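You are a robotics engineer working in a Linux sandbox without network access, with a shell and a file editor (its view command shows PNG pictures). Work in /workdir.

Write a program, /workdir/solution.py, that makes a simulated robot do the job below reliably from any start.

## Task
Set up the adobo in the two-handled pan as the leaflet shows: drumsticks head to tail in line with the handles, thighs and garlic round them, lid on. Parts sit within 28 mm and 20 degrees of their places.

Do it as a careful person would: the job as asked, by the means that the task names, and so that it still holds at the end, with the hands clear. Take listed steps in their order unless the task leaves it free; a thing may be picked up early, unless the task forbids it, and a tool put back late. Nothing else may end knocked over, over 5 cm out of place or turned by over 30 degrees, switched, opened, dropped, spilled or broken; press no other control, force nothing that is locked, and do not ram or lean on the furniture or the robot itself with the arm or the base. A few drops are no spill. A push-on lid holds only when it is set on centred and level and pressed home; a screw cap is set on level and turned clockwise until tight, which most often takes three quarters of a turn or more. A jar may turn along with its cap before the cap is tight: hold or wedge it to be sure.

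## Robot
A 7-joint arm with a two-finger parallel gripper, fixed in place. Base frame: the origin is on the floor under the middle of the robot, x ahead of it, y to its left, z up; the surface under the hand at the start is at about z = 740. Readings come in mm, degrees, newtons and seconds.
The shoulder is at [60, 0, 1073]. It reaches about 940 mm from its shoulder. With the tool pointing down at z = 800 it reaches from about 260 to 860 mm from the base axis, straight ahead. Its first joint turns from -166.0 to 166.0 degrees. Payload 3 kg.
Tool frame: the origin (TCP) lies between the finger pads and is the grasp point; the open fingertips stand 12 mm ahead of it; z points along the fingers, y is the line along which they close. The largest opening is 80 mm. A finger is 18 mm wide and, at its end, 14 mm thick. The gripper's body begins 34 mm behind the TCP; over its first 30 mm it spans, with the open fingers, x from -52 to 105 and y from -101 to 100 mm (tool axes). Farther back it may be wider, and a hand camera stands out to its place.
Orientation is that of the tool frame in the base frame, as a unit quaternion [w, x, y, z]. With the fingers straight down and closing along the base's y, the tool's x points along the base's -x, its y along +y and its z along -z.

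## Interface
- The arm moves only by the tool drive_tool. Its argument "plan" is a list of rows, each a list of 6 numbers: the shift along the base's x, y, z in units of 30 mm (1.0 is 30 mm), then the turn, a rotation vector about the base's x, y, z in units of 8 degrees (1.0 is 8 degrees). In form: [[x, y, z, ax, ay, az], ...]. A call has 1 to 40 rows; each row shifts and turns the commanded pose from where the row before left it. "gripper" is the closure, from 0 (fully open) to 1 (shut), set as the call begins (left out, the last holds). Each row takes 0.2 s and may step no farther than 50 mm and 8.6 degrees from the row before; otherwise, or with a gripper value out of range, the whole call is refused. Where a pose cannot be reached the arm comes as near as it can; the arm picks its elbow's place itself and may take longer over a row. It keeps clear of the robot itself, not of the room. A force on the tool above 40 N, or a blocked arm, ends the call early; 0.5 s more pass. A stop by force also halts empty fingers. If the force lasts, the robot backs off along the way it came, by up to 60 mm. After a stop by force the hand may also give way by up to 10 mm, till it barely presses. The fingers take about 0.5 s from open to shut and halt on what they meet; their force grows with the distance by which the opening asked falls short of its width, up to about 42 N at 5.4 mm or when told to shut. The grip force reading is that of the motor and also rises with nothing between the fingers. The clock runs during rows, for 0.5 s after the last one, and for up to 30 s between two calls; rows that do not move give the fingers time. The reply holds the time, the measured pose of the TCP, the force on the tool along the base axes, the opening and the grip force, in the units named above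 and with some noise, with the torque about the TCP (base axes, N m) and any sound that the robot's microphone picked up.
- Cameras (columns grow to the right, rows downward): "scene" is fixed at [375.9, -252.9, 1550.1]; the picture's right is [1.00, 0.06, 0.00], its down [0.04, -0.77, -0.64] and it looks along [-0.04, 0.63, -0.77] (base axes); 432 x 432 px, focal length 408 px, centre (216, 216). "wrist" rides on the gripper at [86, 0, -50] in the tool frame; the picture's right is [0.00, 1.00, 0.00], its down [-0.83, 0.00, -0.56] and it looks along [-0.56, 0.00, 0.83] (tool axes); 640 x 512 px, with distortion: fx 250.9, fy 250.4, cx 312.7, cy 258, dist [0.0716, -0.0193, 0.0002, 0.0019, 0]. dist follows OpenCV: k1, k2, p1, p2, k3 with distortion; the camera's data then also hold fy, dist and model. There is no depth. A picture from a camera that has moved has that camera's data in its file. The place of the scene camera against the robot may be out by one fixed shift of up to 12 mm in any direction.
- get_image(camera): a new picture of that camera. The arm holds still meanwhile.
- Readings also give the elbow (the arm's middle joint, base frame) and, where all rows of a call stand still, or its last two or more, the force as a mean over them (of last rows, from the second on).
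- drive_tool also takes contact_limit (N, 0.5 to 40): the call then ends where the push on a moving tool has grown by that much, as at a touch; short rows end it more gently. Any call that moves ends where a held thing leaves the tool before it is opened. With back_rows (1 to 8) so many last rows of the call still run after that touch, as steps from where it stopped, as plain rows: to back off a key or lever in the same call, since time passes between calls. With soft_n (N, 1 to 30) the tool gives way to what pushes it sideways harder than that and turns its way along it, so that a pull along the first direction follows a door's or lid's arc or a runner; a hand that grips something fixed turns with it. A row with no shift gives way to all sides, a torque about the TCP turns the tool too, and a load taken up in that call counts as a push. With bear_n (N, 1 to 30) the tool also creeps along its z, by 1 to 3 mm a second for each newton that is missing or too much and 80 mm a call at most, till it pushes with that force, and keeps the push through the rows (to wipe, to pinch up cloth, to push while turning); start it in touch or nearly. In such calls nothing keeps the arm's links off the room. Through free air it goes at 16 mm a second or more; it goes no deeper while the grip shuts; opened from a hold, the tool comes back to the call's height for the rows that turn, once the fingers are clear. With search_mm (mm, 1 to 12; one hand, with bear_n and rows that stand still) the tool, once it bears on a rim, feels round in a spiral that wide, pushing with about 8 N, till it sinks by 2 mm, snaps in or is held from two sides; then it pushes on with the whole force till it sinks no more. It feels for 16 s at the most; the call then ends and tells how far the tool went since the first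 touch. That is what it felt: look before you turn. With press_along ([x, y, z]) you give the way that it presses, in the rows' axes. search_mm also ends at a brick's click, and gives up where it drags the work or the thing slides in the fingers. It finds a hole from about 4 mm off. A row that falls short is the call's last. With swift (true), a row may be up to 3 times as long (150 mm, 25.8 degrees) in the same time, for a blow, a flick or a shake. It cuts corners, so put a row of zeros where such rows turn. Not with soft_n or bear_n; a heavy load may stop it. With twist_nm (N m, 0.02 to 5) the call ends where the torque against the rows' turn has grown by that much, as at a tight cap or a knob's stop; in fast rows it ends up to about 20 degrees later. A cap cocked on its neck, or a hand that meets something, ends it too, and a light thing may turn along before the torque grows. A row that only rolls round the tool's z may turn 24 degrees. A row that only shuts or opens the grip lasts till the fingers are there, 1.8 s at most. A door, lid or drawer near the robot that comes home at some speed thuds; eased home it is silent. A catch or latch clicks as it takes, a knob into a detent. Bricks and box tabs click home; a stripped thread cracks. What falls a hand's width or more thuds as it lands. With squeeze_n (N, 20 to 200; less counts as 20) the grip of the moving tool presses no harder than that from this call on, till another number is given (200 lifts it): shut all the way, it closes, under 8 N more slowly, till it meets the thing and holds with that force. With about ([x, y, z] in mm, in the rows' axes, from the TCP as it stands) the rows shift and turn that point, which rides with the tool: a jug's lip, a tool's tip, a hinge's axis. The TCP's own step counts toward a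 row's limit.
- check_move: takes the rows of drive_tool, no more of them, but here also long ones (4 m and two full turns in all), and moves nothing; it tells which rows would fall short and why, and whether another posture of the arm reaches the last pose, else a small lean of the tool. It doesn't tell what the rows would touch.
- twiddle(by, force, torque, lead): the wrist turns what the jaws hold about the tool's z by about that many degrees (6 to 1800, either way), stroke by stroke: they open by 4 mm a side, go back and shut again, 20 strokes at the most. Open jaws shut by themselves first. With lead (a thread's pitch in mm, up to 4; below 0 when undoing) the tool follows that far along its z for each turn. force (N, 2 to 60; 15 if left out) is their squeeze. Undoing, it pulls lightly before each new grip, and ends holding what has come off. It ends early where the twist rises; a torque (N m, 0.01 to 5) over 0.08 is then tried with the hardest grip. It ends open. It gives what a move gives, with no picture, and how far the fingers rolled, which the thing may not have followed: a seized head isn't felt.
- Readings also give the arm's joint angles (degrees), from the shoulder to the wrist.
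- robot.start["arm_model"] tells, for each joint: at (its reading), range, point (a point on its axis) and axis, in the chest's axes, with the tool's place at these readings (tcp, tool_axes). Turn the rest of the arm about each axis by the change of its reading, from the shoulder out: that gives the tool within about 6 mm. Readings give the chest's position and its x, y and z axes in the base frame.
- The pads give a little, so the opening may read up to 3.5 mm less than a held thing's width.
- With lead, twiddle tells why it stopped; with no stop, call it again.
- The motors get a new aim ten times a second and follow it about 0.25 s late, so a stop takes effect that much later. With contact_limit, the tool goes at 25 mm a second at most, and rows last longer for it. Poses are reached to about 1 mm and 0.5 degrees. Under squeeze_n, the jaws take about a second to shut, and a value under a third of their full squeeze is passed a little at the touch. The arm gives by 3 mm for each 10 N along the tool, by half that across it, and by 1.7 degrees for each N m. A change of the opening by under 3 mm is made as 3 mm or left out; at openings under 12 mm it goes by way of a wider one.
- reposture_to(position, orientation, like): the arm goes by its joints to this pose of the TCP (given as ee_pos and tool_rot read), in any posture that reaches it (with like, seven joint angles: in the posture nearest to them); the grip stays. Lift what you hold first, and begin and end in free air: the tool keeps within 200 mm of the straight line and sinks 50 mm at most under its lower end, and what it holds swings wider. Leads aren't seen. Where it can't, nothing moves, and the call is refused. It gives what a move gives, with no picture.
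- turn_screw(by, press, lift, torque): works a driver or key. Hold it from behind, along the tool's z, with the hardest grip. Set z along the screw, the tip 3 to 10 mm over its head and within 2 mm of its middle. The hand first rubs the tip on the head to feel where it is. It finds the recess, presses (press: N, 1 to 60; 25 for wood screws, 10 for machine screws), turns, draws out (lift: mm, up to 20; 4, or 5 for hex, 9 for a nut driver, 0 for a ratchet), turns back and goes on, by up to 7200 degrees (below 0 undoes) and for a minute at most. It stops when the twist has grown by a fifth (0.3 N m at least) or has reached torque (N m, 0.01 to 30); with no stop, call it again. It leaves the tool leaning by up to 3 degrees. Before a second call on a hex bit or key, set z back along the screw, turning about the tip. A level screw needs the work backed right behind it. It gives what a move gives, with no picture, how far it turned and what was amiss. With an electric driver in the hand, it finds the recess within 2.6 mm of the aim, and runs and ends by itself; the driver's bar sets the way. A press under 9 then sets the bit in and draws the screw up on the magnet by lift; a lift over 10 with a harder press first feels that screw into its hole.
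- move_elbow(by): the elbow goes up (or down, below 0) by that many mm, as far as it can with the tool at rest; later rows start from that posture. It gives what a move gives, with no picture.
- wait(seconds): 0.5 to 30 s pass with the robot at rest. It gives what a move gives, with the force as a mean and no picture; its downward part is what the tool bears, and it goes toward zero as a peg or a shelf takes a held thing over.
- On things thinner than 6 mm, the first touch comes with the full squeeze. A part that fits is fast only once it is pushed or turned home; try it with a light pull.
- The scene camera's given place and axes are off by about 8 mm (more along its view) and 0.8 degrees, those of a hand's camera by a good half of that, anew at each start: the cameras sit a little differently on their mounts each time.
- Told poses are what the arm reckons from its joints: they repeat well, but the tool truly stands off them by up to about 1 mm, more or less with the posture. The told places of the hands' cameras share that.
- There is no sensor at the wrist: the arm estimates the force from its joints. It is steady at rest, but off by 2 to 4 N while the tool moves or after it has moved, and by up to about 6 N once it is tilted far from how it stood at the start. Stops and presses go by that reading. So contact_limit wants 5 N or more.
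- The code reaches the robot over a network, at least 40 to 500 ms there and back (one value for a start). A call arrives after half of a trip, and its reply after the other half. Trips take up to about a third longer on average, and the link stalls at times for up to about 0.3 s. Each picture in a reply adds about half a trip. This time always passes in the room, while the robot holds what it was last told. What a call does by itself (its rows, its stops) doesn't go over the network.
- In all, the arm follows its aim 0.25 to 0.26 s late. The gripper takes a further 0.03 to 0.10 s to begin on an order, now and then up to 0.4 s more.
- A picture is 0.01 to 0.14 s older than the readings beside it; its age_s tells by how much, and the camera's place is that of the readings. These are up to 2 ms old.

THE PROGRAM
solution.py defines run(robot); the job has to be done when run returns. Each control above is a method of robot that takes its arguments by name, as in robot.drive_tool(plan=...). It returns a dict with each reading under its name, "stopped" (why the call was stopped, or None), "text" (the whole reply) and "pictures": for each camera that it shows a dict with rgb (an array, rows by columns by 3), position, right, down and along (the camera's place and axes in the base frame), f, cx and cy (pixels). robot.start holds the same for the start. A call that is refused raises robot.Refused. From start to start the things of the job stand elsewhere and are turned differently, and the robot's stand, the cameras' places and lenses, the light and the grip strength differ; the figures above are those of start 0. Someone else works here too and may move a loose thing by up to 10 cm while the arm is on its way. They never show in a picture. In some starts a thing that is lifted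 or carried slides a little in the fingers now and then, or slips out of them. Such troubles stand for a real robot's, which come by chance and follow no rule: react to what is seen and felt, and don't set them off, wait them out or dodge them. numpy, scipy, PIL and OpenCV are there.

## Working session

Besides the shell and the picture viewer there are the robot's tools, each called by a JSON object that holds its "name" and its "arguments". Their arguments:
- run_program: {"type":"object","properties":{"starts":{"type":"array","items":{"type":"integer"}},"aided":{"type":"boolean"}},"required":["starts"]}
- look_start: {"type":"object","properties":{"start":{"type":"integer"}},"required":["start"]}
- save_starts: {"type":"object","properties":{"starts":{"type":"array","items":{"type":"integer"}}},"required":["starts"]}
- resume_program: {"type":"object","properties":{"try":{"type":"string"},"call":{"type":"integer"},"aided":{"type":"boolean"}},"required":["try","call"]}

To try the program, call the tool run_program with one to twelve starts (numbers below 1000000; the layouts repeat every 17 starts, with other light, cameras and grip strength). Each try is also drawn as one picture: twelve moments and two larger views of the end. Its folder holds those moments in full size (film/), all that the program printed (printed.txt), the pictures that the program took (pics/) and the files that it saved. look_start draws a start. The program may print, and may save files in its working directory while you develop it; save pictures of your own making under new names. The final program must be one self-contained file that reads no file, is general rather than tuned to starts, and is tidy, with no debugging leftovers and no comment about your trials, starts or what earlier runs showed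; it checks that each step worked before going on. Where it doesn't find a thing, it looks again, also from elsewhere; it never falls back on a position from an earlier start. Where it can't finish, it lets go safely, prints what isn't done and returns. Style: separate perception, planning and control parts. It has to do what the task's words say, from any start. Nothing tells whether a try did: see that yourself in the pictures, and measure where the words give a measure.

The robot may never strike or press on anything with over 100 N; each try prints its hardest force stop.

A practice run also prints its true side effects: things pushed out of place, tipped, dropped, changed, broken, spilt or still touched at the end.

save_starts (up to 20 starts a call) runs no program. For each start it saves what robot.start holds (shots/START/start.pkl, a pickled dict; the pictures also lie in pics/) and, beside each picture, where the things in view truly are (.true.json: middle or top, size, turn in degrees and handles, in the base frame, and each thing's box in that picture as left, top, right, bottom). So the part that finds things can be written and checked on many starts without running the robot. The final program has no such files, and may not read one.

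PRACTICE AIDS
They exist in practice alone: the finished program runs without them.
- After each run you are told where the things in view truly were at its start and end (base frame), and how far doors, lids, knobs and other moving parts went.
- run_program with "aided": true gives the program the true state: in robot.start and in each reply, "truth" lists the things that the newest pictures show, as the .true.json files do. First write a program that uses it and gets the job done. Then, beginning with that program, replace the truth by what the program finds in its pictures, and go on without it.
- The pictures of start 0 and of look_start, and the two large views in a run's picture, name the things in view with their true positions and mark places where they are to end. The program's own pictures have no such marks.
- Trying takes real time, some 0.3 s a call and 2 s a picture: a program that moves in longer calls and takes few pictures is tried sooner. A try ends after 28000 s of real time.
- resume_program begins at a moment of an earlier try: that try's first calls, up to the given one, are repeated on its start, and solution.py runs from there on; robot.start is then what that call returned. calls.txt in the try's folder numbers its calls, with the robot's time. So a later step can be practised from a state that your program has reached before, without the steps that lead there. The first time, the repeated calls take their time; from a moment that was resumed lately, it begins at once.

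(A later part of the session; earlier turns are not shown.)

```bash
cd /workdir; cat src/60_arm.py src/65_lookout.py src/68_handling.py src/70_job.py
```

```text
# ======================================================================================
# Control: the arm
# ======================================================================================

class Setback(Exception):
    """A step did not go as planned; the job looks again and goes on from what it sees."""


class Arm:
    """Moves the hand and takes pictures with it."""

    SAFE_Z = 900.0
    TOUCH = 8.0
    EASY_POSTURE = (10.0, 0.0, 120.0, 0.0, 50.0)

    def __init__(self, robot):
        self.robot = robot
        self.reading = robot.start
        self.mount = np.zeros(6)
        self.held_width = None

    @property
    def pose(self):
        w, x, y, z = self.reading["tool_rot"]
        return Pose(np.array(self.reading["ee_pos"], float), Rotation.from_quat([x, y, z, w]).as_matrix())

    @property
    def opening(self):
        return float(self.reading["grip_width"])

    @property
    def holding(self):
        return self.held_width is not None

    def picture(self):
        picture = self.robot.get_image(camera="wrist")["pictures"]["wrist"]
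        return View(picture, self.pose, self.opening, self.mount)

    def is_at(self, goal, within=5.0):
        here = self.pose
        return np.linalg.norm(here.p - goal.p) < within and np.linalg.norm(to_rotvec(here.R @ goal.R.T)) < 3.0

    def move(self, goal, stride=35.0, **options):
        """Goes straight to the pose, or round the base if that is far. Tells whether it got there."""
        rows = self._rows_to(goal, stride) + [[0.0] * 6]
        for first in range(0, len(rows), 40):
            self._drive(rows[first:first + 40], **options)
            if self.reading["stopped"]:
                break
        return self.is_at(goal, 3.0 if self.reading["stopped"] else 5.0)

    def feel_to(self, goal, touch=TOUCH):
        """Goes slowly to the pose and stops at a touch. Tells whether it got there."""
        return self.move(goal, 20.0, contact_limit=touch)

    def rise(self, z):
        if self.pose.p[2] < z - 3.0:
            self.move(self.pose.raised_to(z), 25.0)

    def travel(self, goal, opening):
        """Takes the empty hand to a pose in free air, over everything on the table."""
        self.rise(self.SAFE_Z)
        if self._is_wound_up():
            self._unwind()
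        above = goal.raised_to(max(goal.p[2], self.SAFE_Z))
        if not self.move(above, 42.0, gripper=self._closure(opening)):
            self._unwind()
            if not self.move(above, 30.0, gripper=self._closure(opening)):
                raise Setback("the hand did not get to where it was sent")
        if not self.is_at(goal) and not self.move(goal):
            raise Setback("the hand did not get down to where it was sent")

    def close_on(self, width, squeeze):
        """Shuts the fingers. Tells whether they hold something of about that width."""
        self._drive([[0.0] * 6], gripper=1.0, squeeze_n=squeeze)
        self.held_width = self.opening if -9.0 < self.opening - width < 7.0 else None
        return self.holding

    def open_to(self, opening):
        self.held_width = None
        self._drive([[0.0] * 6], gripper=self._closure(opening))

    def _drive(self, rows, **options):
        self.reading = self.robot.drive_tool(plan=rows, **options)
        if self.holding and ("left the tool" in (self.reading["stopped"] or "") or self.opening < self.held_width / 2):
            self.held_width = None
            raise Setback("what the hand held has slipped out of it")

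    def _is_wound_up(self):
        angles = self.reading["joint angles"]
        return abs(angles[2]) > 70.0 or abs(angles[4]) > 100.0

    def _unwind(self):
        """Draws the hand in, high over the table, and goes by the joints to an easy posture there."""
        self.rise(1000.0)
        bearing = azimuth(self.pose.p)
        home = Pose(SHOULDER + 430.0 * heading(bearing) + 1090.0 * UP, hand_axes(bearing))
        self.move(Pose(home.p, self.pose.R))
        x, y, z, w = Rotation.from_matrix(home.R).as_quat().tolist()
        try:
            self.reading = self.robot.reposture_to(position=home.p.tolist(), orientation=[w, x, y, z],
                                                   like=[bearing, *self.EASY_POSTURE, 0.0])
        except self.robot.Refused as refusal:
            raise Setback(f"the arm cannot change its posture: {refusal}") from None

    @staticmethod
    def _closure(opening):
        return float(np.clip(1.0 - opening / FULL_OPENING, 0.0, 1.0))

    def _rows_to(self, goal, stride):
        """Rows along chords of at most 45 degrees round the shoulder, starting and ending gently."""
        start = self.pose
        ends = np.array([[level_distance(pose.p, SHOULDER), azimuth(pose.p), pose.p[2]] for pose in (start, goal)])
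        chords = int(abs(ends[1, 1] - ends[0, 1]) / 45.0) + 1
        corners = np.array([SHOULDER + radius * heading(bearing) + z * UP
                            for radius, bearing, z in np.linspace(ends[0], ends[1], chords + 1)])
        way = chords * np.linalg.norm(np.diff(corners, axis=0), axis=1).max()
        angles, swing = hand_angles(start), hand_angles(goal) - hand_angles(start)
        count = int(max(way / stride, np.abs(swing).sum() / 8.0)) + 1
        weights = np.ones(count) if count < 3 else np.r_[0.5, np.ones(count - 1), 0.5]
        rows, last = [], start
        for share in np.cumsum(weights) / weights.sum():
            place = [np.interp(share * chords, np.arange(chords + 1), column) for column in corners.T]
            pose = Pose(np.array(place), hand_axes(*(angles + share * swing)))
            rows.append(np.r_[(pose.p - last.p) / 30.0, to_rotvec(pose.R @ last.R.T) / 8.0].tolist())
            last = pose
        return rows


# ======================================================================================
# Control: looking round
# ======================================================================================

class Lookout:
    """Takes the camera to where it is needed and keeps the scene up to date."""

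    def __init__(self, arm):
        self.arm = arm
        self.scene = None
        self.lid_spot = None

    def views_from(self, poses):
        views = []
        for pose in poses:
            self.arm.travel(pose, FULL_OPENING)
            views.append(self.arm.picture())
        return views

    def survey(self, spot, name):
        """Looks over ever more of the table until `spot` makes something of the pictures."""
        views = []
        for bearings in SURVEY_BEARINGS:
            bearings = sorted(bearings, reverse=bool(azimuth(self.arm.pose.p) > np.mean(bearings)))
            views += self.views_from(map(survey_pose, bearings))
            found = spot(views)
            if found is not None:
                return found
        raise Setback(f"the {name} is nowhere to be seen")

    def first_look(self):
        """Finds the pan and the food, and calibrates the camera on the way."""
        def spot_all(views):
            centre = spot_pan(views)
            trays = [] if centre is None else spot_food(views, centre)
            return (centre, trays, spot_lid(views)) if trays else None

        centre, trays, self.lid_spot = self.survey(spot_all, "pan or the food")
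        for tray in trays:
            views = self.views_from([viewpoint(centre, 340.0), *calibration_viewpoints(tray), *scan_viewpoints(tray)])
            mount = calibrate_mount(views, tray)
            if mount is None:
                continue
            self.arm.mount = mount
            for view in views:
                view.camera = view.corrected(mount)
            pan = locate_pan(views[:1], Pose(centre, turn("z", azimuth(centre) - 90.0)))
            if pan is None:
                raise Setback("the pan is not where it was")
            scene = Scene(pan, tray)
            scene.absorb(views[-3:], tray)
            if scene.pieces:
                self.scene = scene
                return
        raise Setback("no food was made out")

    def scan(self, place, yaw_offset=0.0):
        """Scans the pan if the place lies in it, and else the table round the place."""
        scene = self.scene
        if not scene.in_pan(place):
            scene.absorb(self.views_from(scan_viewpoints(place, yaw_offset=yaw_offset)), place)
            return
        for _ in range(3):
            guess = scene.pan
            views = self.views_from(scan_viewpoints(guess.p, yaw_offset=yaw_offset))
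            pan = locate_pan(views, guess)
            scene.move_pan(pan or Pose(self.survey(spot_pan, "pan"), guess.R))
            if pan and level_distance(pan.p, guess.p) < 25.0:
                scene.absorb(views, pan.p)
                return
        raise Setback("the pan could not be made out")

    def take_stock(self, last_seen):
        """Scans one place after another until every piece is accounted for, or no place is left."""
        for place, yaw_offset in search_places(self.scene, last_seen):
            if not self.scene.missing():
                return
            self.scan(place, yaw_offset)


# ======================================================================================
# Control: handling the food and the lid
# ======================================================================================

class FoodHandler:
    """Carries out transfers. `failures` collects the hand's poses at which something went wrong."""

    SQUEEZE = 20.0

    def __init__(self, arm, scene):
        self.arm, self.scene = arm, scene
        self.failures = []
        self.doubted = []

    def carry_out(self, transfer):
        self._take(transfer)
        try:
            self._bring(transfer)
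        except Setback:
            if self.arm.holding:
                self._put_back(transfer)
            raise
        self._let_go(transfer.over)

    def _take(self, transfer):
        arm, grip, piece = self.arm, transfer.grip, transfer.piece
        arm.travel(transfer.hover, grip.opening)
        self.scene.forget(piece)
        seen_twice = any(level_distance(place, piece.pose.p) < 3.0 for place in self.doubted)
        if not still_in_place(arm.picture(), piece) and not seen_twice:
            self.doubted.append(piece.pose.p)
            raise Setback(f"the {piece.shape.name} is not where it was")
        if not (arm.feel_to(transfer.near) and arm.feel_to(grip.pose)):
            trouble = "the hand met something on its way down to"
        elif not arm.close_on(grip.width, self.SQUEEZE):
            trouble = "the fingers did not close on"
        else:
            return
        self.failures.append(grip.pose)
        arm.open_to(grip.opening)
        if arm.pose.p[2] < transfer.near.p[2]:
            arm.move(transfer.near, 20.0)
        raise Setback(f"{trouble} the {piece.shape.name}")

    def _bring(self, transfer):
        arm, name = self.arm, transfer.piece.shape.name
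        if not (arm.move(transfer.near, 12.0) and arm.move(transfer.lifted, 20.0) and arm.move(transfer.over, 25.0)):
            self.failures.append(transfer.release)
            raise Setback(f"the {name} could not be carried to its place")
        if self.scene.in_pan(transfer.release.p) and pan_has_moved(arm.picture(), self.scene.pan):
            raise Setback("the pan is not where it was")
        if not arm.feel_to(transfer.release) and not arm.is_at(transfer.release, 12.0):
            self.failures.append(transfer.release)
            raise Setback(f"something is in the way of the {name}")

    def _put_back(self, transfer):
        arm = self.arm
        arm.rise(transfer.over.p[2])
        if arm.move(transfer.lifted, 25.0) and arm.feel_to(transfer.near):
            arm.feel_to(transfer.grip.pose.shifted(2.0 * UP))
        self._let_go(transfer.lifted)

    def _let_go(self, above):
        """Opens just enough to free the piece and draws the fingers out along their length."""
        arm = self.arm
        arm.open_to(arm.opening + 2 * RELEASE_GAP + 1.5)
        arm.move(arm.pose.shifted(-25.0 * arm.pose.R[:, 2]), 12.0)
        arm.rise(above.p[2])
        arm.open_to(FULL_OPENING)


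class LidHandler:
    """Finds the lid, puts it on the pan and checks that it sits."""

    SQUEEZE = 60.0
    CARRY_FOOT_Z = RIM_Z + 18.0

    def __init__(self, arm, lookout):
        self.arm, self.lookout = arm, lookout

    def put_on(self):
        centre = self._find()
        grip = knob_grip(centre, TABLE_Z)
        self._take(grip)
        pan = self.lookout.scene.pan
        try:
            self._set_down(grip, centre, pan.p, SEATED_FOOT_Z - TABLE_Z)
        except Setback:
            if self.arm.holding:
                self._set_down(grip, centre, centre, 0.0)
            raise

    def is_on(self):
        pan = self.lookout.scene.pan
        centre = locate_lid(self.lookout.views_from(scan_viewpoints(pan.p)), pan.p, SEATED_FOOT_Z)
        return centre is not None and level_distance(centre, pan.p) < 6.0

    def _find(self):
        """Goes over the knob, looking again from nearer until two looks agree."""
        lookout, agreed = self.lookout, False
        for _ in range(5):
            if lookout.lid_spot is None:
                lookout.lid_spot = lookout.survey(spot_lid, "lid")
            guess = lookout.lid_spot
            grip = knob_grip(guess, TABLE_Z)
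            pose = grip.raised_to(900.0) if agreed else grip.raised_to(980.0).shifted(-60.0 * heading(azimuth(guess)))
            lookout.lid_spot = locate_lid(lookout.views_from([pose]), guess, TABLE_Z)
            if agreed and lookout.lid_spot is not None and level_distance(lookout.lid_spot, guess) < 5.0:
                return lookout.lid_spot
            agreed = lookout.lid_spot is not None
        raise Setback("the lid could not be made out")

    def _take(self, grip):
        arm = self.arm
        arm.move(grip.raised_to(arm.pose.p[2]))
        if not (arm.feel_to(grip) and arm.close_on(2 * KNOB_RADIUS, self.SQUEEZE)):
            arm.open_to(FULL_OPENING)
            raise Setback("the fingers did not close on the knob")

    def _set_down(self, grip, centre, target, rise):
        arm = self.arm
        over = lid_moved_to(grip, centre, target, self.CARRY_FOOT_Z - TABLE_Z)
        seated = lid_moved_to(grip, centre, target, rise)
        arm.move(arm.pose.raised_to(over.p[2]), 15.0)
        if not arm.move(over, 20.0):
            raise Setback("the lid could not be carried to the pan")
        arm.feel_to(seated.shifted(-8.0 * UP), 10.0)
        if rise and abs(arm.pose.p[2] - seated.p[2]) > 3.5:
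            raise Setback("the lid did not sink into the pan")
        arm.open_to(FULL_OPENING)
        arm.rise(Arm.SAFE_Z + 30.0)


# ======================================================================================
# The job
# ======================================================================================

class Job:
    """Follows the leaflet step by step, and looks after each step whether it worked."""

    MOST_TRANSFERS = 32
    MOST_TRIES = 6
    GOOD_ENOUGH = (0.65, 0.8, 0.9)      # shares of the tolerance, as a slot takes more and more tries

    def __init__(self, robot):
        self.arm = Arm(robot)
        self.lookout = Lookout(self.arm)
        self.tries = dict.fromkeys(LEAFLET, 0)
        self.undone = ["food", "lid"]

    def do(self):
        self._persist(self.lookout.first_look)
        self._lay_out_food()
        self._persist(self._close_pan)

    def stand_back(self):
        """Lets go of anything held as low as it can, and takes the hand up and out of the way."""
        arm = self.arm
        try:
            if arm.holding:
                arm.feel_to(arm.pose.raised_to(FLOOR_Z + 20.0))
                arm.open_to(FULL_OPENING)
            arm.travel(survey_pose(azimuth(arm.pose.p)), FULL_OPENING)
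        except Setback as setback:
            print(f"While standing back: {setback}.")

    def _persist(self, step):
        for _ in range(self.MOST_TRIES - 1):
            try:
                return step()
            except Setback as setback:
                print(f"Trying again: {setback}.")
        return step()

    def _filled(self):
        within = {slot: self.GOOD_ENOUGH[int(np.clip(tries - 1, 0, 2))] for slot, tries in self.tries.items()}
        return self.lookout.scene.filled(within)

    def _lay_out_food(self):
        lookout, scene = self.lookout, self.lookout.scene
        handler = FoodHandler(self.arm, scene)
        self._persist(lambda: lookout.take_stock(scene.tray))
        for _ in range(self.MOST_TRANSFERS):
            filled = self._filled()
            choice = next_transfer(scene, filled, handler.failures) if len(filled) < len(LEAFLET) else None
            if choice is None:
                break
            transfer, slot = choice
            try:
                handler.carry_out(transfer)
                places = [transfer.release.p]
                if slot:
                    self.tries[slot] += 1
            except Setback as setback:
                print(f"Looking again: {setback}.")
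                places = [self.arm.pose.p, scene.pan.p]
            for place in places:
                self._persist(lambda: lookout.scan(place))
            self._persist(lambda: lookout.take_stock(places[0]))
        filled = scene.filled(dict.fromkeys(LEAFLET, 1.0))
        self.undone[:1] = [f"{slot.shape.name} at {slot.place}" for slot in LEAFLET if slot not in filled]

    def _close_pan(self):
        handler = LidHandler(self.arm, self.lookout)
        handler.put_on()
        if not handler.is_on():
            raise Setback("the lid does not sit on the pan")
        self.undone.remove("lid")


def run(robot):
    job = Job(robot)
    try:
        job.do()
    except (Setback, robot.Refused) as trouble:
        print(f"Stopping: {trouble}.")
    job.stand_back()
    print(f"Not done: {', '.join(job.undone)}." if job.undone else "The adobo is laid out and the lid is on.")
```

```bash
cd /workdir; cat g_lib.py g_fit.py g_run.sh g_sum.py devtail.py dl.py ed.py t_fit.py devlib.py
```

```text
from dl import *
def case(t): return pickle.load(open(f'tmp/g/{t}.pkl','rb'))
TAGS=sorted(f[6:-4] for f in glob.glob('tmp/g/*.pkl'))
def crop(v,p,mm=36,n=128):
    u=v.project(np.array(p,float)); r=mm*250/np.linalg.norm(v.camera.p-p)
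    M=np.array([[2*r/n,0,u[0]-r],[0,2*r/n,u[1]-r]]); im=cv2.warpAffine(v.rgb,M,(n,n),flags=cv2.INTER_CUBIC|cv2.WARP_INVERSE_MAP)
    return np.ascontiguousarray(im[...,::-1]),lambda X:(v.project(X)-M[:,2])/M[0,0]
from g_lib import *
import sys,time
def crest_edges(view,blur=0.9,faint=0.012):
    shade=np.log(view.rgb.astype(np.float32)+12)
    ch=cv2.GaussianBlur(np.dstack([shade.mean(-1),2*(shade[...,0]-shade[...,2])]),(0,0),blur)
    slope=np.gradient(ch,axis=1)+1j*np.gradient(ch,axis=0)
    power=(np.abs(slope)**2).sum(-1)
    e=(slope**2).sum(-1)/(0.5*power+1.0*cv2.GaussianBlur(power,(0,0),2.0)+faint**2)
    return np.dstack([e.real,e.imag]).astype(np.float32)
def unit(v): return v/np.maximum(np.linalg.norm(v,axis=-1,keepdims=True),1e-9)
PROFILE=np.unique(np.column_stack([np.hypot(*GARLIC.skin[:,:2].T),GARLIC.skin[:,2]]).round(2),axis=0)
BULB=PROFILE[PROFILE[:,1]<11]; COS=np.linspace(-1,1,81); SUP=BULB[(np.column_stack([np.sqrt(1-COS**2),COS])@BULB.T).argmax(1)]
RING=np.exp(2j*np.pi*np.arange(32)/32)
def along(view,img,points,tangent):
    val,seen=view.sample(points,img); run=(view.project(points+tangent)-view.project(points))@(1,1j)
    return -((val@(1,1j))*np.exp(-2j*np.angle(run))).real*seen
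def cues(views,edges,streaks,p,axis):
    out=np.zeros((3,len(p))); p=p[:,None]; a=axis[:,None]
    for v,e,st in zip(views,edges,streaks):
        s=unit(v.camera.p-p); side=unit(np.cross(s,a+1e-4)); up=np.cross(side,s); facing=(s*a).sum(-1)
        n=RING.real[:,None]*side+RING.imag[:,None]*up; c=(n*a).sum(-1)
        pts=p+np.interp(c,COS,SUP[:,1])[...,None]*a+np.interp(c,COS,SUP[:,0])[...,None]*unit(n-c[...,None]*a)
        out[0]+=along(v,e,pts,np.cross(s,n)).mean(1)
        n=RING.real[::3,None]*side+RING.imag[::3,None]*np.cross(side,a)
        tip=p+20.3*a+3.5*n; w_tip=np.where((facing>0.15)|((n*s).sum(-1)>0),1.0,0.0)*np.ones(len(RING[::3]))
        z=np.array([14.,16.5,19]*2)[:,None]; k=np.array([3.7]*3+[-3.7]*3)[:,None]
        wall=p+z*a+k*side; w_wall=np.sqrt(1-facing**2)*np.ones(6)
        pts=np.concatenate([tip,wall],1); tan=np.concatenate([np.cross(a,n),np.broadcast_to(a,wall.shape)],1); w=np.concatenate([w_tip,w_wall],1)
        rel=pts-(p-4*a); behind=(rel*s).sum(-1); w=w*((behind>0)|(np.linalg.norm(rel-behind[...,None]*s,axis=-1)>18.5))
        out[1]+=((along(v,e,pts,tan)-0.1)*w).sum(1)/11
        if W[2]==0: continue
        P,N=GARLIC.points[::3],GARLIC.normals[::3]; R=np.stack([side[:,0],np.cross(axis,side[:,0]),axis],-1).transpose(0,2,1)
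        w=np.maximum(np.einsum('nij,nkj->nk',s,N@R)-0.6,0)*((P[:,2]>-17)&(P[:,2]<12))
        out[2]+=(along(v,st,p+P@R,unit(np.cross(N,np.cross(UP,P)))@R)*w).sum(1)/8
    return out/len(views)
def frames(axis):
    x=unit(np.cross(axis,[0.3,1,0.01])); return np.stack([x,np.cross(axis,x),axis],-1)
W=np.array(eval(sys.argv[2])) if len(sys.argv)>2 else np.array([1.0,0.6,0,0.3])
def fit(F,top,rng):
    s=F.scan; E=[crest_edges(v) for v in s.views]
    def score(p,a,full=False):
        c=np.vstack([cues(s.views,E,F.streaks,p,a),F._match(GARLIC,frames(a),p,3,3.5)])
        low=p[:,2]+(np.column_stack([-np.sqrt(1-a[:,2].clip(-1,1)**2),a[:,2]])@PROFILE.T).min(1)
        return c if full else W@c-0.03*np.maximum(TABLE_Z+1-low,0)
    seeds=np.array([UP]+[turn('z',y)@turn('y',t)@UP for t,k in((25,6),(50,9),(75,12),(105,12),(135,6)) for y in np.arange(k)*360/k])
    R=frames(seeds); skin=GARLIC.points[::4]@R.transpose(0,2,1); crown=np.exp((skin[...,2]-skin[...,2].max(1,keepdims=True))/3.)
    p=top-(skin*crown[...,None]).sum(1)/crown.sum(1)[:,None]-2*UP
    for _ in range(3): R,p=F._settle(GARLIC,R,p,4,7.0)
    a=seeds
    for keep,n,sp,sa in((46,16,2.5,.12),(16,24,2.0,.12),(8,32,1.5,.1),(5,40,1.,.08),(3,48,.7,.06),(2,48,.5,.04)):
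        p,a=p[:keep],a[:keep]; d=rng.normal(size=(len(p),n,6)); d[:,0]=0
        A=unit(a[:,None]+sa*d[...,3:]); P=p[:,None]+sp*d[...,:3]+4*(A-a[:,None])
        m=score(P.reshape(-1,3),A.reshape(-1,3)).reshape(len(p),n); b=m.argmax(1); o=np.argsort(-m.max(1))
        p,a=P[o,b[o]],A[o,b[o]]
    up=Grid(p[0],9.,1.).points(764.5).reshape(-1,3); au=np.tile(UP,(len(up),1)); m=score(up,au); b=m.argmax()
    return p[0],a[0],np.r_[score(p[:1],a[:1],True)[:,0],score(up[b:b+1],au[:1],True)[:,0],score(p[:1],a[:1])-m[b],level_distance(up[b],p[0])]
if __name__=='__main__':
    ims=[];lab=[];t0=time.time();rows=[]
    for t in TAGS[int(sys.argv[1])::2]:
        tag,s,n,c,tilt=case(t); F=PieceFitter(s,Looks(n)); tops=F._tops(GARLIC)
        if not tops: print(t,'no top'); continue
        top=min(tops,key=lambda q:level_distance(q,c)); p,a,q=fit(F,top,np.random.default_rng(0)); tl=np.degrees(np.arccos(a[2]))
        rows.append((t,tilt,tl,p,a,q,c))
        if tl>10 or (tilt or 0)>5 or abs(p[2]-764.5)>2.5: print(t,tilt,'->',round(tl),(p-c).round(),'z',round(p[2]),q.round(2))
    print('time',(time.time()-t0)/len(rows)); pickle.dump(rows,open(f'tmp/gfit{sys.argv[1]}.pkl','wb'))
(OMP_NUM_THREADS=1 python3 g_fit.py 0 "$@" > tmp/o0.txt & OMP_NUM_THREADS=1 python3 g_fit.py 1 "$@" >tmp/o1.txt; wait); cat tmp/o0.txt tmp/o1.txt | sort | cut -d'[' -f1 | sed 's/None -> /:/; s/ -> />/' | tr '\n' ';'; echo; python3 g_sum.py | head -1
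from g_lib import *
rows=pickle.load(open('tmp/gfit0.pkl','rb'))+pickle.load(open('tmp/gfit1.pkl','rb'))
isup=lambda r:(r[1] or 0)<5 and r[0][:5] not in('36_77','37_49','46_87') and r[0]!='37_40_1_t84'
U=[r for r in rows if isup(r)]; np.set_printoptions(linewidth=200,suppress=True)
print('upright: gain of free fit',np.percentile([r[5][8] for r in U],[0,10,50,90,99,100]).round(2)); print(np.percentile([r[5] for r in U],[0,5,50],axis=0).round(2))
for r in sorted(U,key=lambda r:-r[5][8])[:4]: print(r[0],round(r[2]),r[5].round(2))
print('tilted')
for r in sorted([r for r in rows if not isup(r)],key=lambda r:r[5][8])[:8]: print(r[0],r[1],round(r[2]),r[5].round(2))


# ---- development logging (not part of the final program) ----
import pickle, builtins, time
LOG=open('log.txt','w'); DATA=[]
def log(*a): builtins.print(*a,file=LOG,flush=True)
def print(*a): log('>>',*a); builtins.print(*a)
class Rec:
    def __init__(s,r): s.r=r; s.start=r.start; s.Refused=r.Refused; s.n=0; s.last=r.start
    def drive_tool(s,**k):
        o=s.r.drive_tool(**k); s.n+=1; s.last=o
        if o['stopped'] or 'reach' in o['text']: log('   !',s.n,o['stopped'],o['ee_pos'],o['wrist_force'],o['grip_width'],o['joint angles'],[l for l in o['text'].split('\n') if 'reach' in l])
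        elif 'squeeze_n' in k: log('   closed',s.n,o['grip_width'],o['grasp_force'],o['wrist_force'])
        if 'sound' in o['text'] or 'heard' in o['text']: log('   snd',s.n,[l for l in o['text'].split('\n') if 'sound' in l or 'heard' in l])
        return o
    def reposture_to(s,**k):
        s.n+=1; o=s.r.reposture_to(**k); log('reposture',s.n,s.last['joint angles'],o['joint angles'],o['stopped']); s.last=o; return o
    def get_image(s,**k):
        o=s.r.get_image(**k); s.n+=1; s.truth=o.get('truth'); s.pic=o['pictures']['wrist']; return o
_pic=Arm.picture
def picture(s):
    v=_pic(s); v.index=len(DATA); v.truth=s.robot.truth
    DATA.append(dict(call=s.robot.n,pic=s.robot.pic,tool=(v.tool.p,v.tool.R),w=v.opening,truth=s.robot.truth,mount=s.mount,q=s.reading['joint angles'],tag='')); return v
Arm.picture=picture
def describe(sc,p):
    if sc.in_pan(p.pose.p):
        l=sc.pan.inverse()@p.pose; m=min(s.misfit(p,sc.pan) for s in LEAFLET if s.shape is p.shape)
        return f"{p.shape.name[0]}[{l.p[0]:.0f},{l.p[1]:.0f},{l.p[2]:.0f} y{yaw_of(l.R[:,0]):.0f} t{p.tilt:.0f} m{p.match:.2f} fit{m:.2f}]"
    return f"{p.shape.name[0]}({p.pose.p[0]:.0f},{p.pose.p[1]:.0f},{p.pose.p[2]:.0f} y{yaw_of(p.pose.R[:,0]):.0f} t{p.tilt:.0f} m{p.match:.2f})"
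_abs=Scene.absorb
def absorb(s,views,centre):
    t0=time.time(); _abs(s,views,centre); inp=s.in_pan(centre)
    for v in views: DATA[v.index].update(tag='scan',centre=np.array(centre),pan=(s.pan.p,s.pan.R))
    log('scan',views[0].index,'call',DATA[views[-1].index]['call'],'pan' if inp else np.round(centre[:2]),s.pan.p[:2].round(1),round(yaw_of(s.pan.R[:,0]),1),'others',len(s.others),f'{time.time()-t0:.0f}s',' '.join(describe(s,p) for p in sorted(s.pieces,key=lambda p:p.shape.name) if s.in_pan(p.pose.p)==inp))
Scene.absorb=absorb
_nt=next_transfer
def next_transfer(sc,filled,failures):
    t0=time.time(); c=_nt(sc,filled,failures)
    if c:
        t,slot=c; g=t.grip; loc=t.piece.pose.inverse()@g.pose; pl=sc.pan.inverse()@t.release@g.held
        log(f"PLAN {describe(sc,t.piece)} -> {slot.place if slot else 'tray'} cost {t.cost:.1f} grip {g.cost:.1f} at {loc.p.round()} z {g.pose.p[2]:.0f} skew {wrap(2*(hand_angles(g.pose)[0]-yaw_of(t.piece.pose.R[:,0])))/2:.0f} lean {hand_angles(g.pose)[1:].round()} open {g.opening:.0f} w {g.width:.0f} | place {pl.p.round()} tilt {Piece(None,pl).tilt:.0f} z {t.release.p[2]:.0f} lean {hand_angles(t.release)[1:].round()} yaw {hand_angles(g.pose)[0]-azimuth(g.pose.p):.0f}>{hand_angles(t.release)[0]-azimuth(t.release.p):.0f} {time.time()-t0:.0f}s")
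    else: log('PLAN none')
    return c
_sp=still_in_place
def still_in_place(view,piece):
    r=_sp(view,piece); DATA[view.index].update(tag='hover',piece=(piece.shape.name,piece.pose.p,piece.pose.R)); log('   hover',view.index,r); return r
_pm=pan_has_moved
def pan_has_moved(view,pan):
    r=_pm(view,pan); grid=Grid(pan.p,290.,1.25); sc=_rim_scores(view,grid); c,b=_best_cell(grid,sc,130.); DATA[view.index].update(tag='over',pan=(pan.p,pan.R))
    log('   over',view.index,r,round(b,2),round(_best_cell(grid,sc,5.)[1],2),(c-pan.p)[:2].round(1),'z',view.tool.p[2].round(),'w',view.opening); return r
_ll=locate_lid
def locate_lid(views,near,foot):
    r=_ll(views,near,foot); log('   lid',views[0].index,r if r is None else (r[:2].round(1),(r-near)[:2].round(1)))
    for v in views: DATA[v.index].update(tag='lid')
    return r
_run=run
def run(robot):
    t0=time.time()
    try: _run(Rec(robot))
    finally:
        log('real',round(time.time()-t0)); pickle.dump(DATA,open('data.pkl','wb'))
import pickle,os,glob,numpy as np,cv2,core
from core import *
from mont import mont
SH={s.name:s for s in SHAPES}
def load(run): return pickle.load(open(f'runs/{run}/data.pkl','rb'))
def view(D,i): 
    d=D[i]; return View(d['pic'],Pose(*d['tool']),d['w'],D[-1]['mount'])
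def scan(D,i): return Scan([view(D,k) for k in range(i,i+3)],D[i]['centre'],Pose(*D[i]['pan']))
def tr(T,n): return [t for t in T if n in t['name']]
def hmap(s):
    c=cv2.applyColorMap(np.uint8(np.clip((s.height-734)*3,0,255)),cv2.COLORMAP_JET); c[~s.known]//=3; return c
def sub(f,a,b):
    f='/workdir/'+f; s=open(f).read(); assert s.count(a)==1,(f,a,s.count(a)); open(f,'w').write(s.replace(a,b))
def cut(f,a,b,new=''):
    """replace from a up to (not including) b"""
    f='/workdir/'+f; s=open(f).read(); assert s.count(a)==1,(f,a,s.count(a)); i=s.index(a); j=s.index(b,i+len(a)) if b else len(s); open(f,'w').write(s[:i]+new+s[j:])
from devlib import *
import time,sys
KIND={'k':DRUMSTICK,'h':THIGH,'d':GARLIC}
def draw(s,pcs,scale=2):
    im=cv2.resize(np.uint8(s.colour[...,::-1]),None,fx=scale,fy=scale,interpolation=cv2.INTER_CUBIC)
    f=lambda X:np.int32(((X[...,:2]-s.grid.origin)/s.grid.cell+.5)*scale)
    for p in pcs:
        m=np.zeros(im.shape[:2],np.uint8); u=f(p.pose.apply(p.shape.skin)); u=u[((u>=0)&(u<len(m))).all(1)]; m[u[:,1],u[:,0]]=1; m=cv2.morphologyEx(m,cv2.MORPH_CLOSE,disc(3))
        cv2.drawContours(im,cv2.findContours(m,0,1)[0],-1,{'d':(0,255,0),'t':(255,255,0),'g':(255,0,255)}[p.shape.name[0]],1)
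        cv2.line(im,f(p.pose.p),f(p.pose.apply([0,0,25])),(0,0,255),2)
    return im[::-1].copy()
def compare(s,T,pcs,rows,tag):
    used=set()
    for t in tr(T,'chicken')+tr(T,'garlic'):
        sh=KIND[t['name'][-1]]; d=level_distance(t['centre'],s.grid.centre)
        c=[p for p in pcs if level_distance(p.pose.p,t['centre'])<22 and abs(p.pose.p[2]-t['centre'][2])<15]
        if not c:
            if d<170: print(tag,'MISSED',sh.name,round(d),t['tilt'],t['centre'])
            continue
        p=min(c,key=lambda p:level_distance(p.pose.p,t['centre'])); used.add(p)
        ey=wrap(yaw_of(p.pose.R[:,0])-t['yaw']) if not sh.standing else 0
        row=(sh.name,t['tilt'],p.tilt,*(p.pose.p-t['centre']),ey,p.match,d); 
        if p.shape is not sh: print(tag,'WRONG',p.shape.name,sh.name,np.round(row[1:],1),round(p.match,2)); continue
        rows.append(row)
        if d<170 and (abs(p.tilt-t['tilt'])>(14 if t['tilt']<10 else 30) or abs(ey)>10 or np.hypot(*row[3:5])>7): print(tag,'off',sh.name,np.round(row[1:7]),round(p.match,2))
    for p in pcs:
        if p not in used: print(tag,'FALSE',p.shape.name,p.pose.p.round(),round(p.match,2),round(level_distance(p.pose.p,s.grid.centre)))
def summary(rows):
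    for n in ('drumstick','thigh','garlic'):
        for up in (True,False):
            a=np.array([r[1:] for r in rows if r[0]==n and (r[1]<10)==up and r[-1]<170])
            if len(a): print(n,up,len(a),'tilt err',np.percentile(abs(a[:,1]-a[:,0]),[50,95]).round(1),'xy',np.percentile(np.hypot(a[:,2],a[:,3]),[50,95]).round(1),'z',np.percentile(a[:,4],[5,50,95]).round(1),'yaw',np.percentile(a[:,5],[2,50,98]).round(1),'match',np.percentile(a[:,6],[0,5,50]).round(2))
if __name__=='__main__':
    rows=[];t0=time.time();n=0
    for r in RUNS:
        pat=Looks.of_tray(scans(r)[0][0]); print(r,round(pat.neutral,3))
        for k,(s,T) in enumerate(scans(r)):
            F=PieceFitter(s,pat); pcs=F.pieces(); n+=1
            F.learn_patterns(pcs)
            compare(s,T,pcs,rows,f'{r[-2:]}/{k}'); cv2.imwrite(f'tmp/fit_{r[-2:]}_{k}.png',draw(s,pcs))
    summary(rows); print((time.time()-t0)/n)
import pickle,os,numpy as np,cv2,core
from core import *
from mont import mont
def view(d,mount=np.zeros(6)): return View(d['pic'],Pose(*d['tool']),d['w'],mount)
def tr(T,n): return [t for t in T if n in t['name']]
def load(run):
    D=pickle.load(open(f'runs/{run}/data.pkl','rb'))
    f=f'tmp/mount_{run}.npy'
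    if not os.path.exists(f):
        c=[d for d in D if d['tag']=='scan'][0]['centre']
        np.save(f,calibrate_mount([view(d) for d in D[3:9]],c))
    return D,np.load(f)
def scans(run,fresh=False):
    f=f'tmp/scans_{run}.pkl'
    if fresh or not os.path.exists(f):
        D,m=load(run); S=[d for d in D if d['tag']=='scan']; out=[]; t=tr(D[3]['truth'],'handled')[0]; pan=Pose(at_height(t['centre'],0),turn('z',t['yaw']))
        for i in range(0,len(S)-2,3):
            T={(t['name'],tuple(t['centre'])):t for d in S[i:i+3] for t in d['truth']}
            out.append((Scan([view(d,m) for d in S[i:i+3]],S[i]['centre'],pan),list(T.values())))
        pickle.dump(out,open(f,'wb'))
    return pickle.load(open(f,'rb'))
def hmap(s):
    c=cv2.applyColorMap(np.uint8(np.clip((s.height-734)*3,0,255)),cv2.COLORMAP_JET); c[~s.known]//=3; return c
RUNS=[f'011_start{s}' for s in (17,19,22,26,28,30,32,33)]
```

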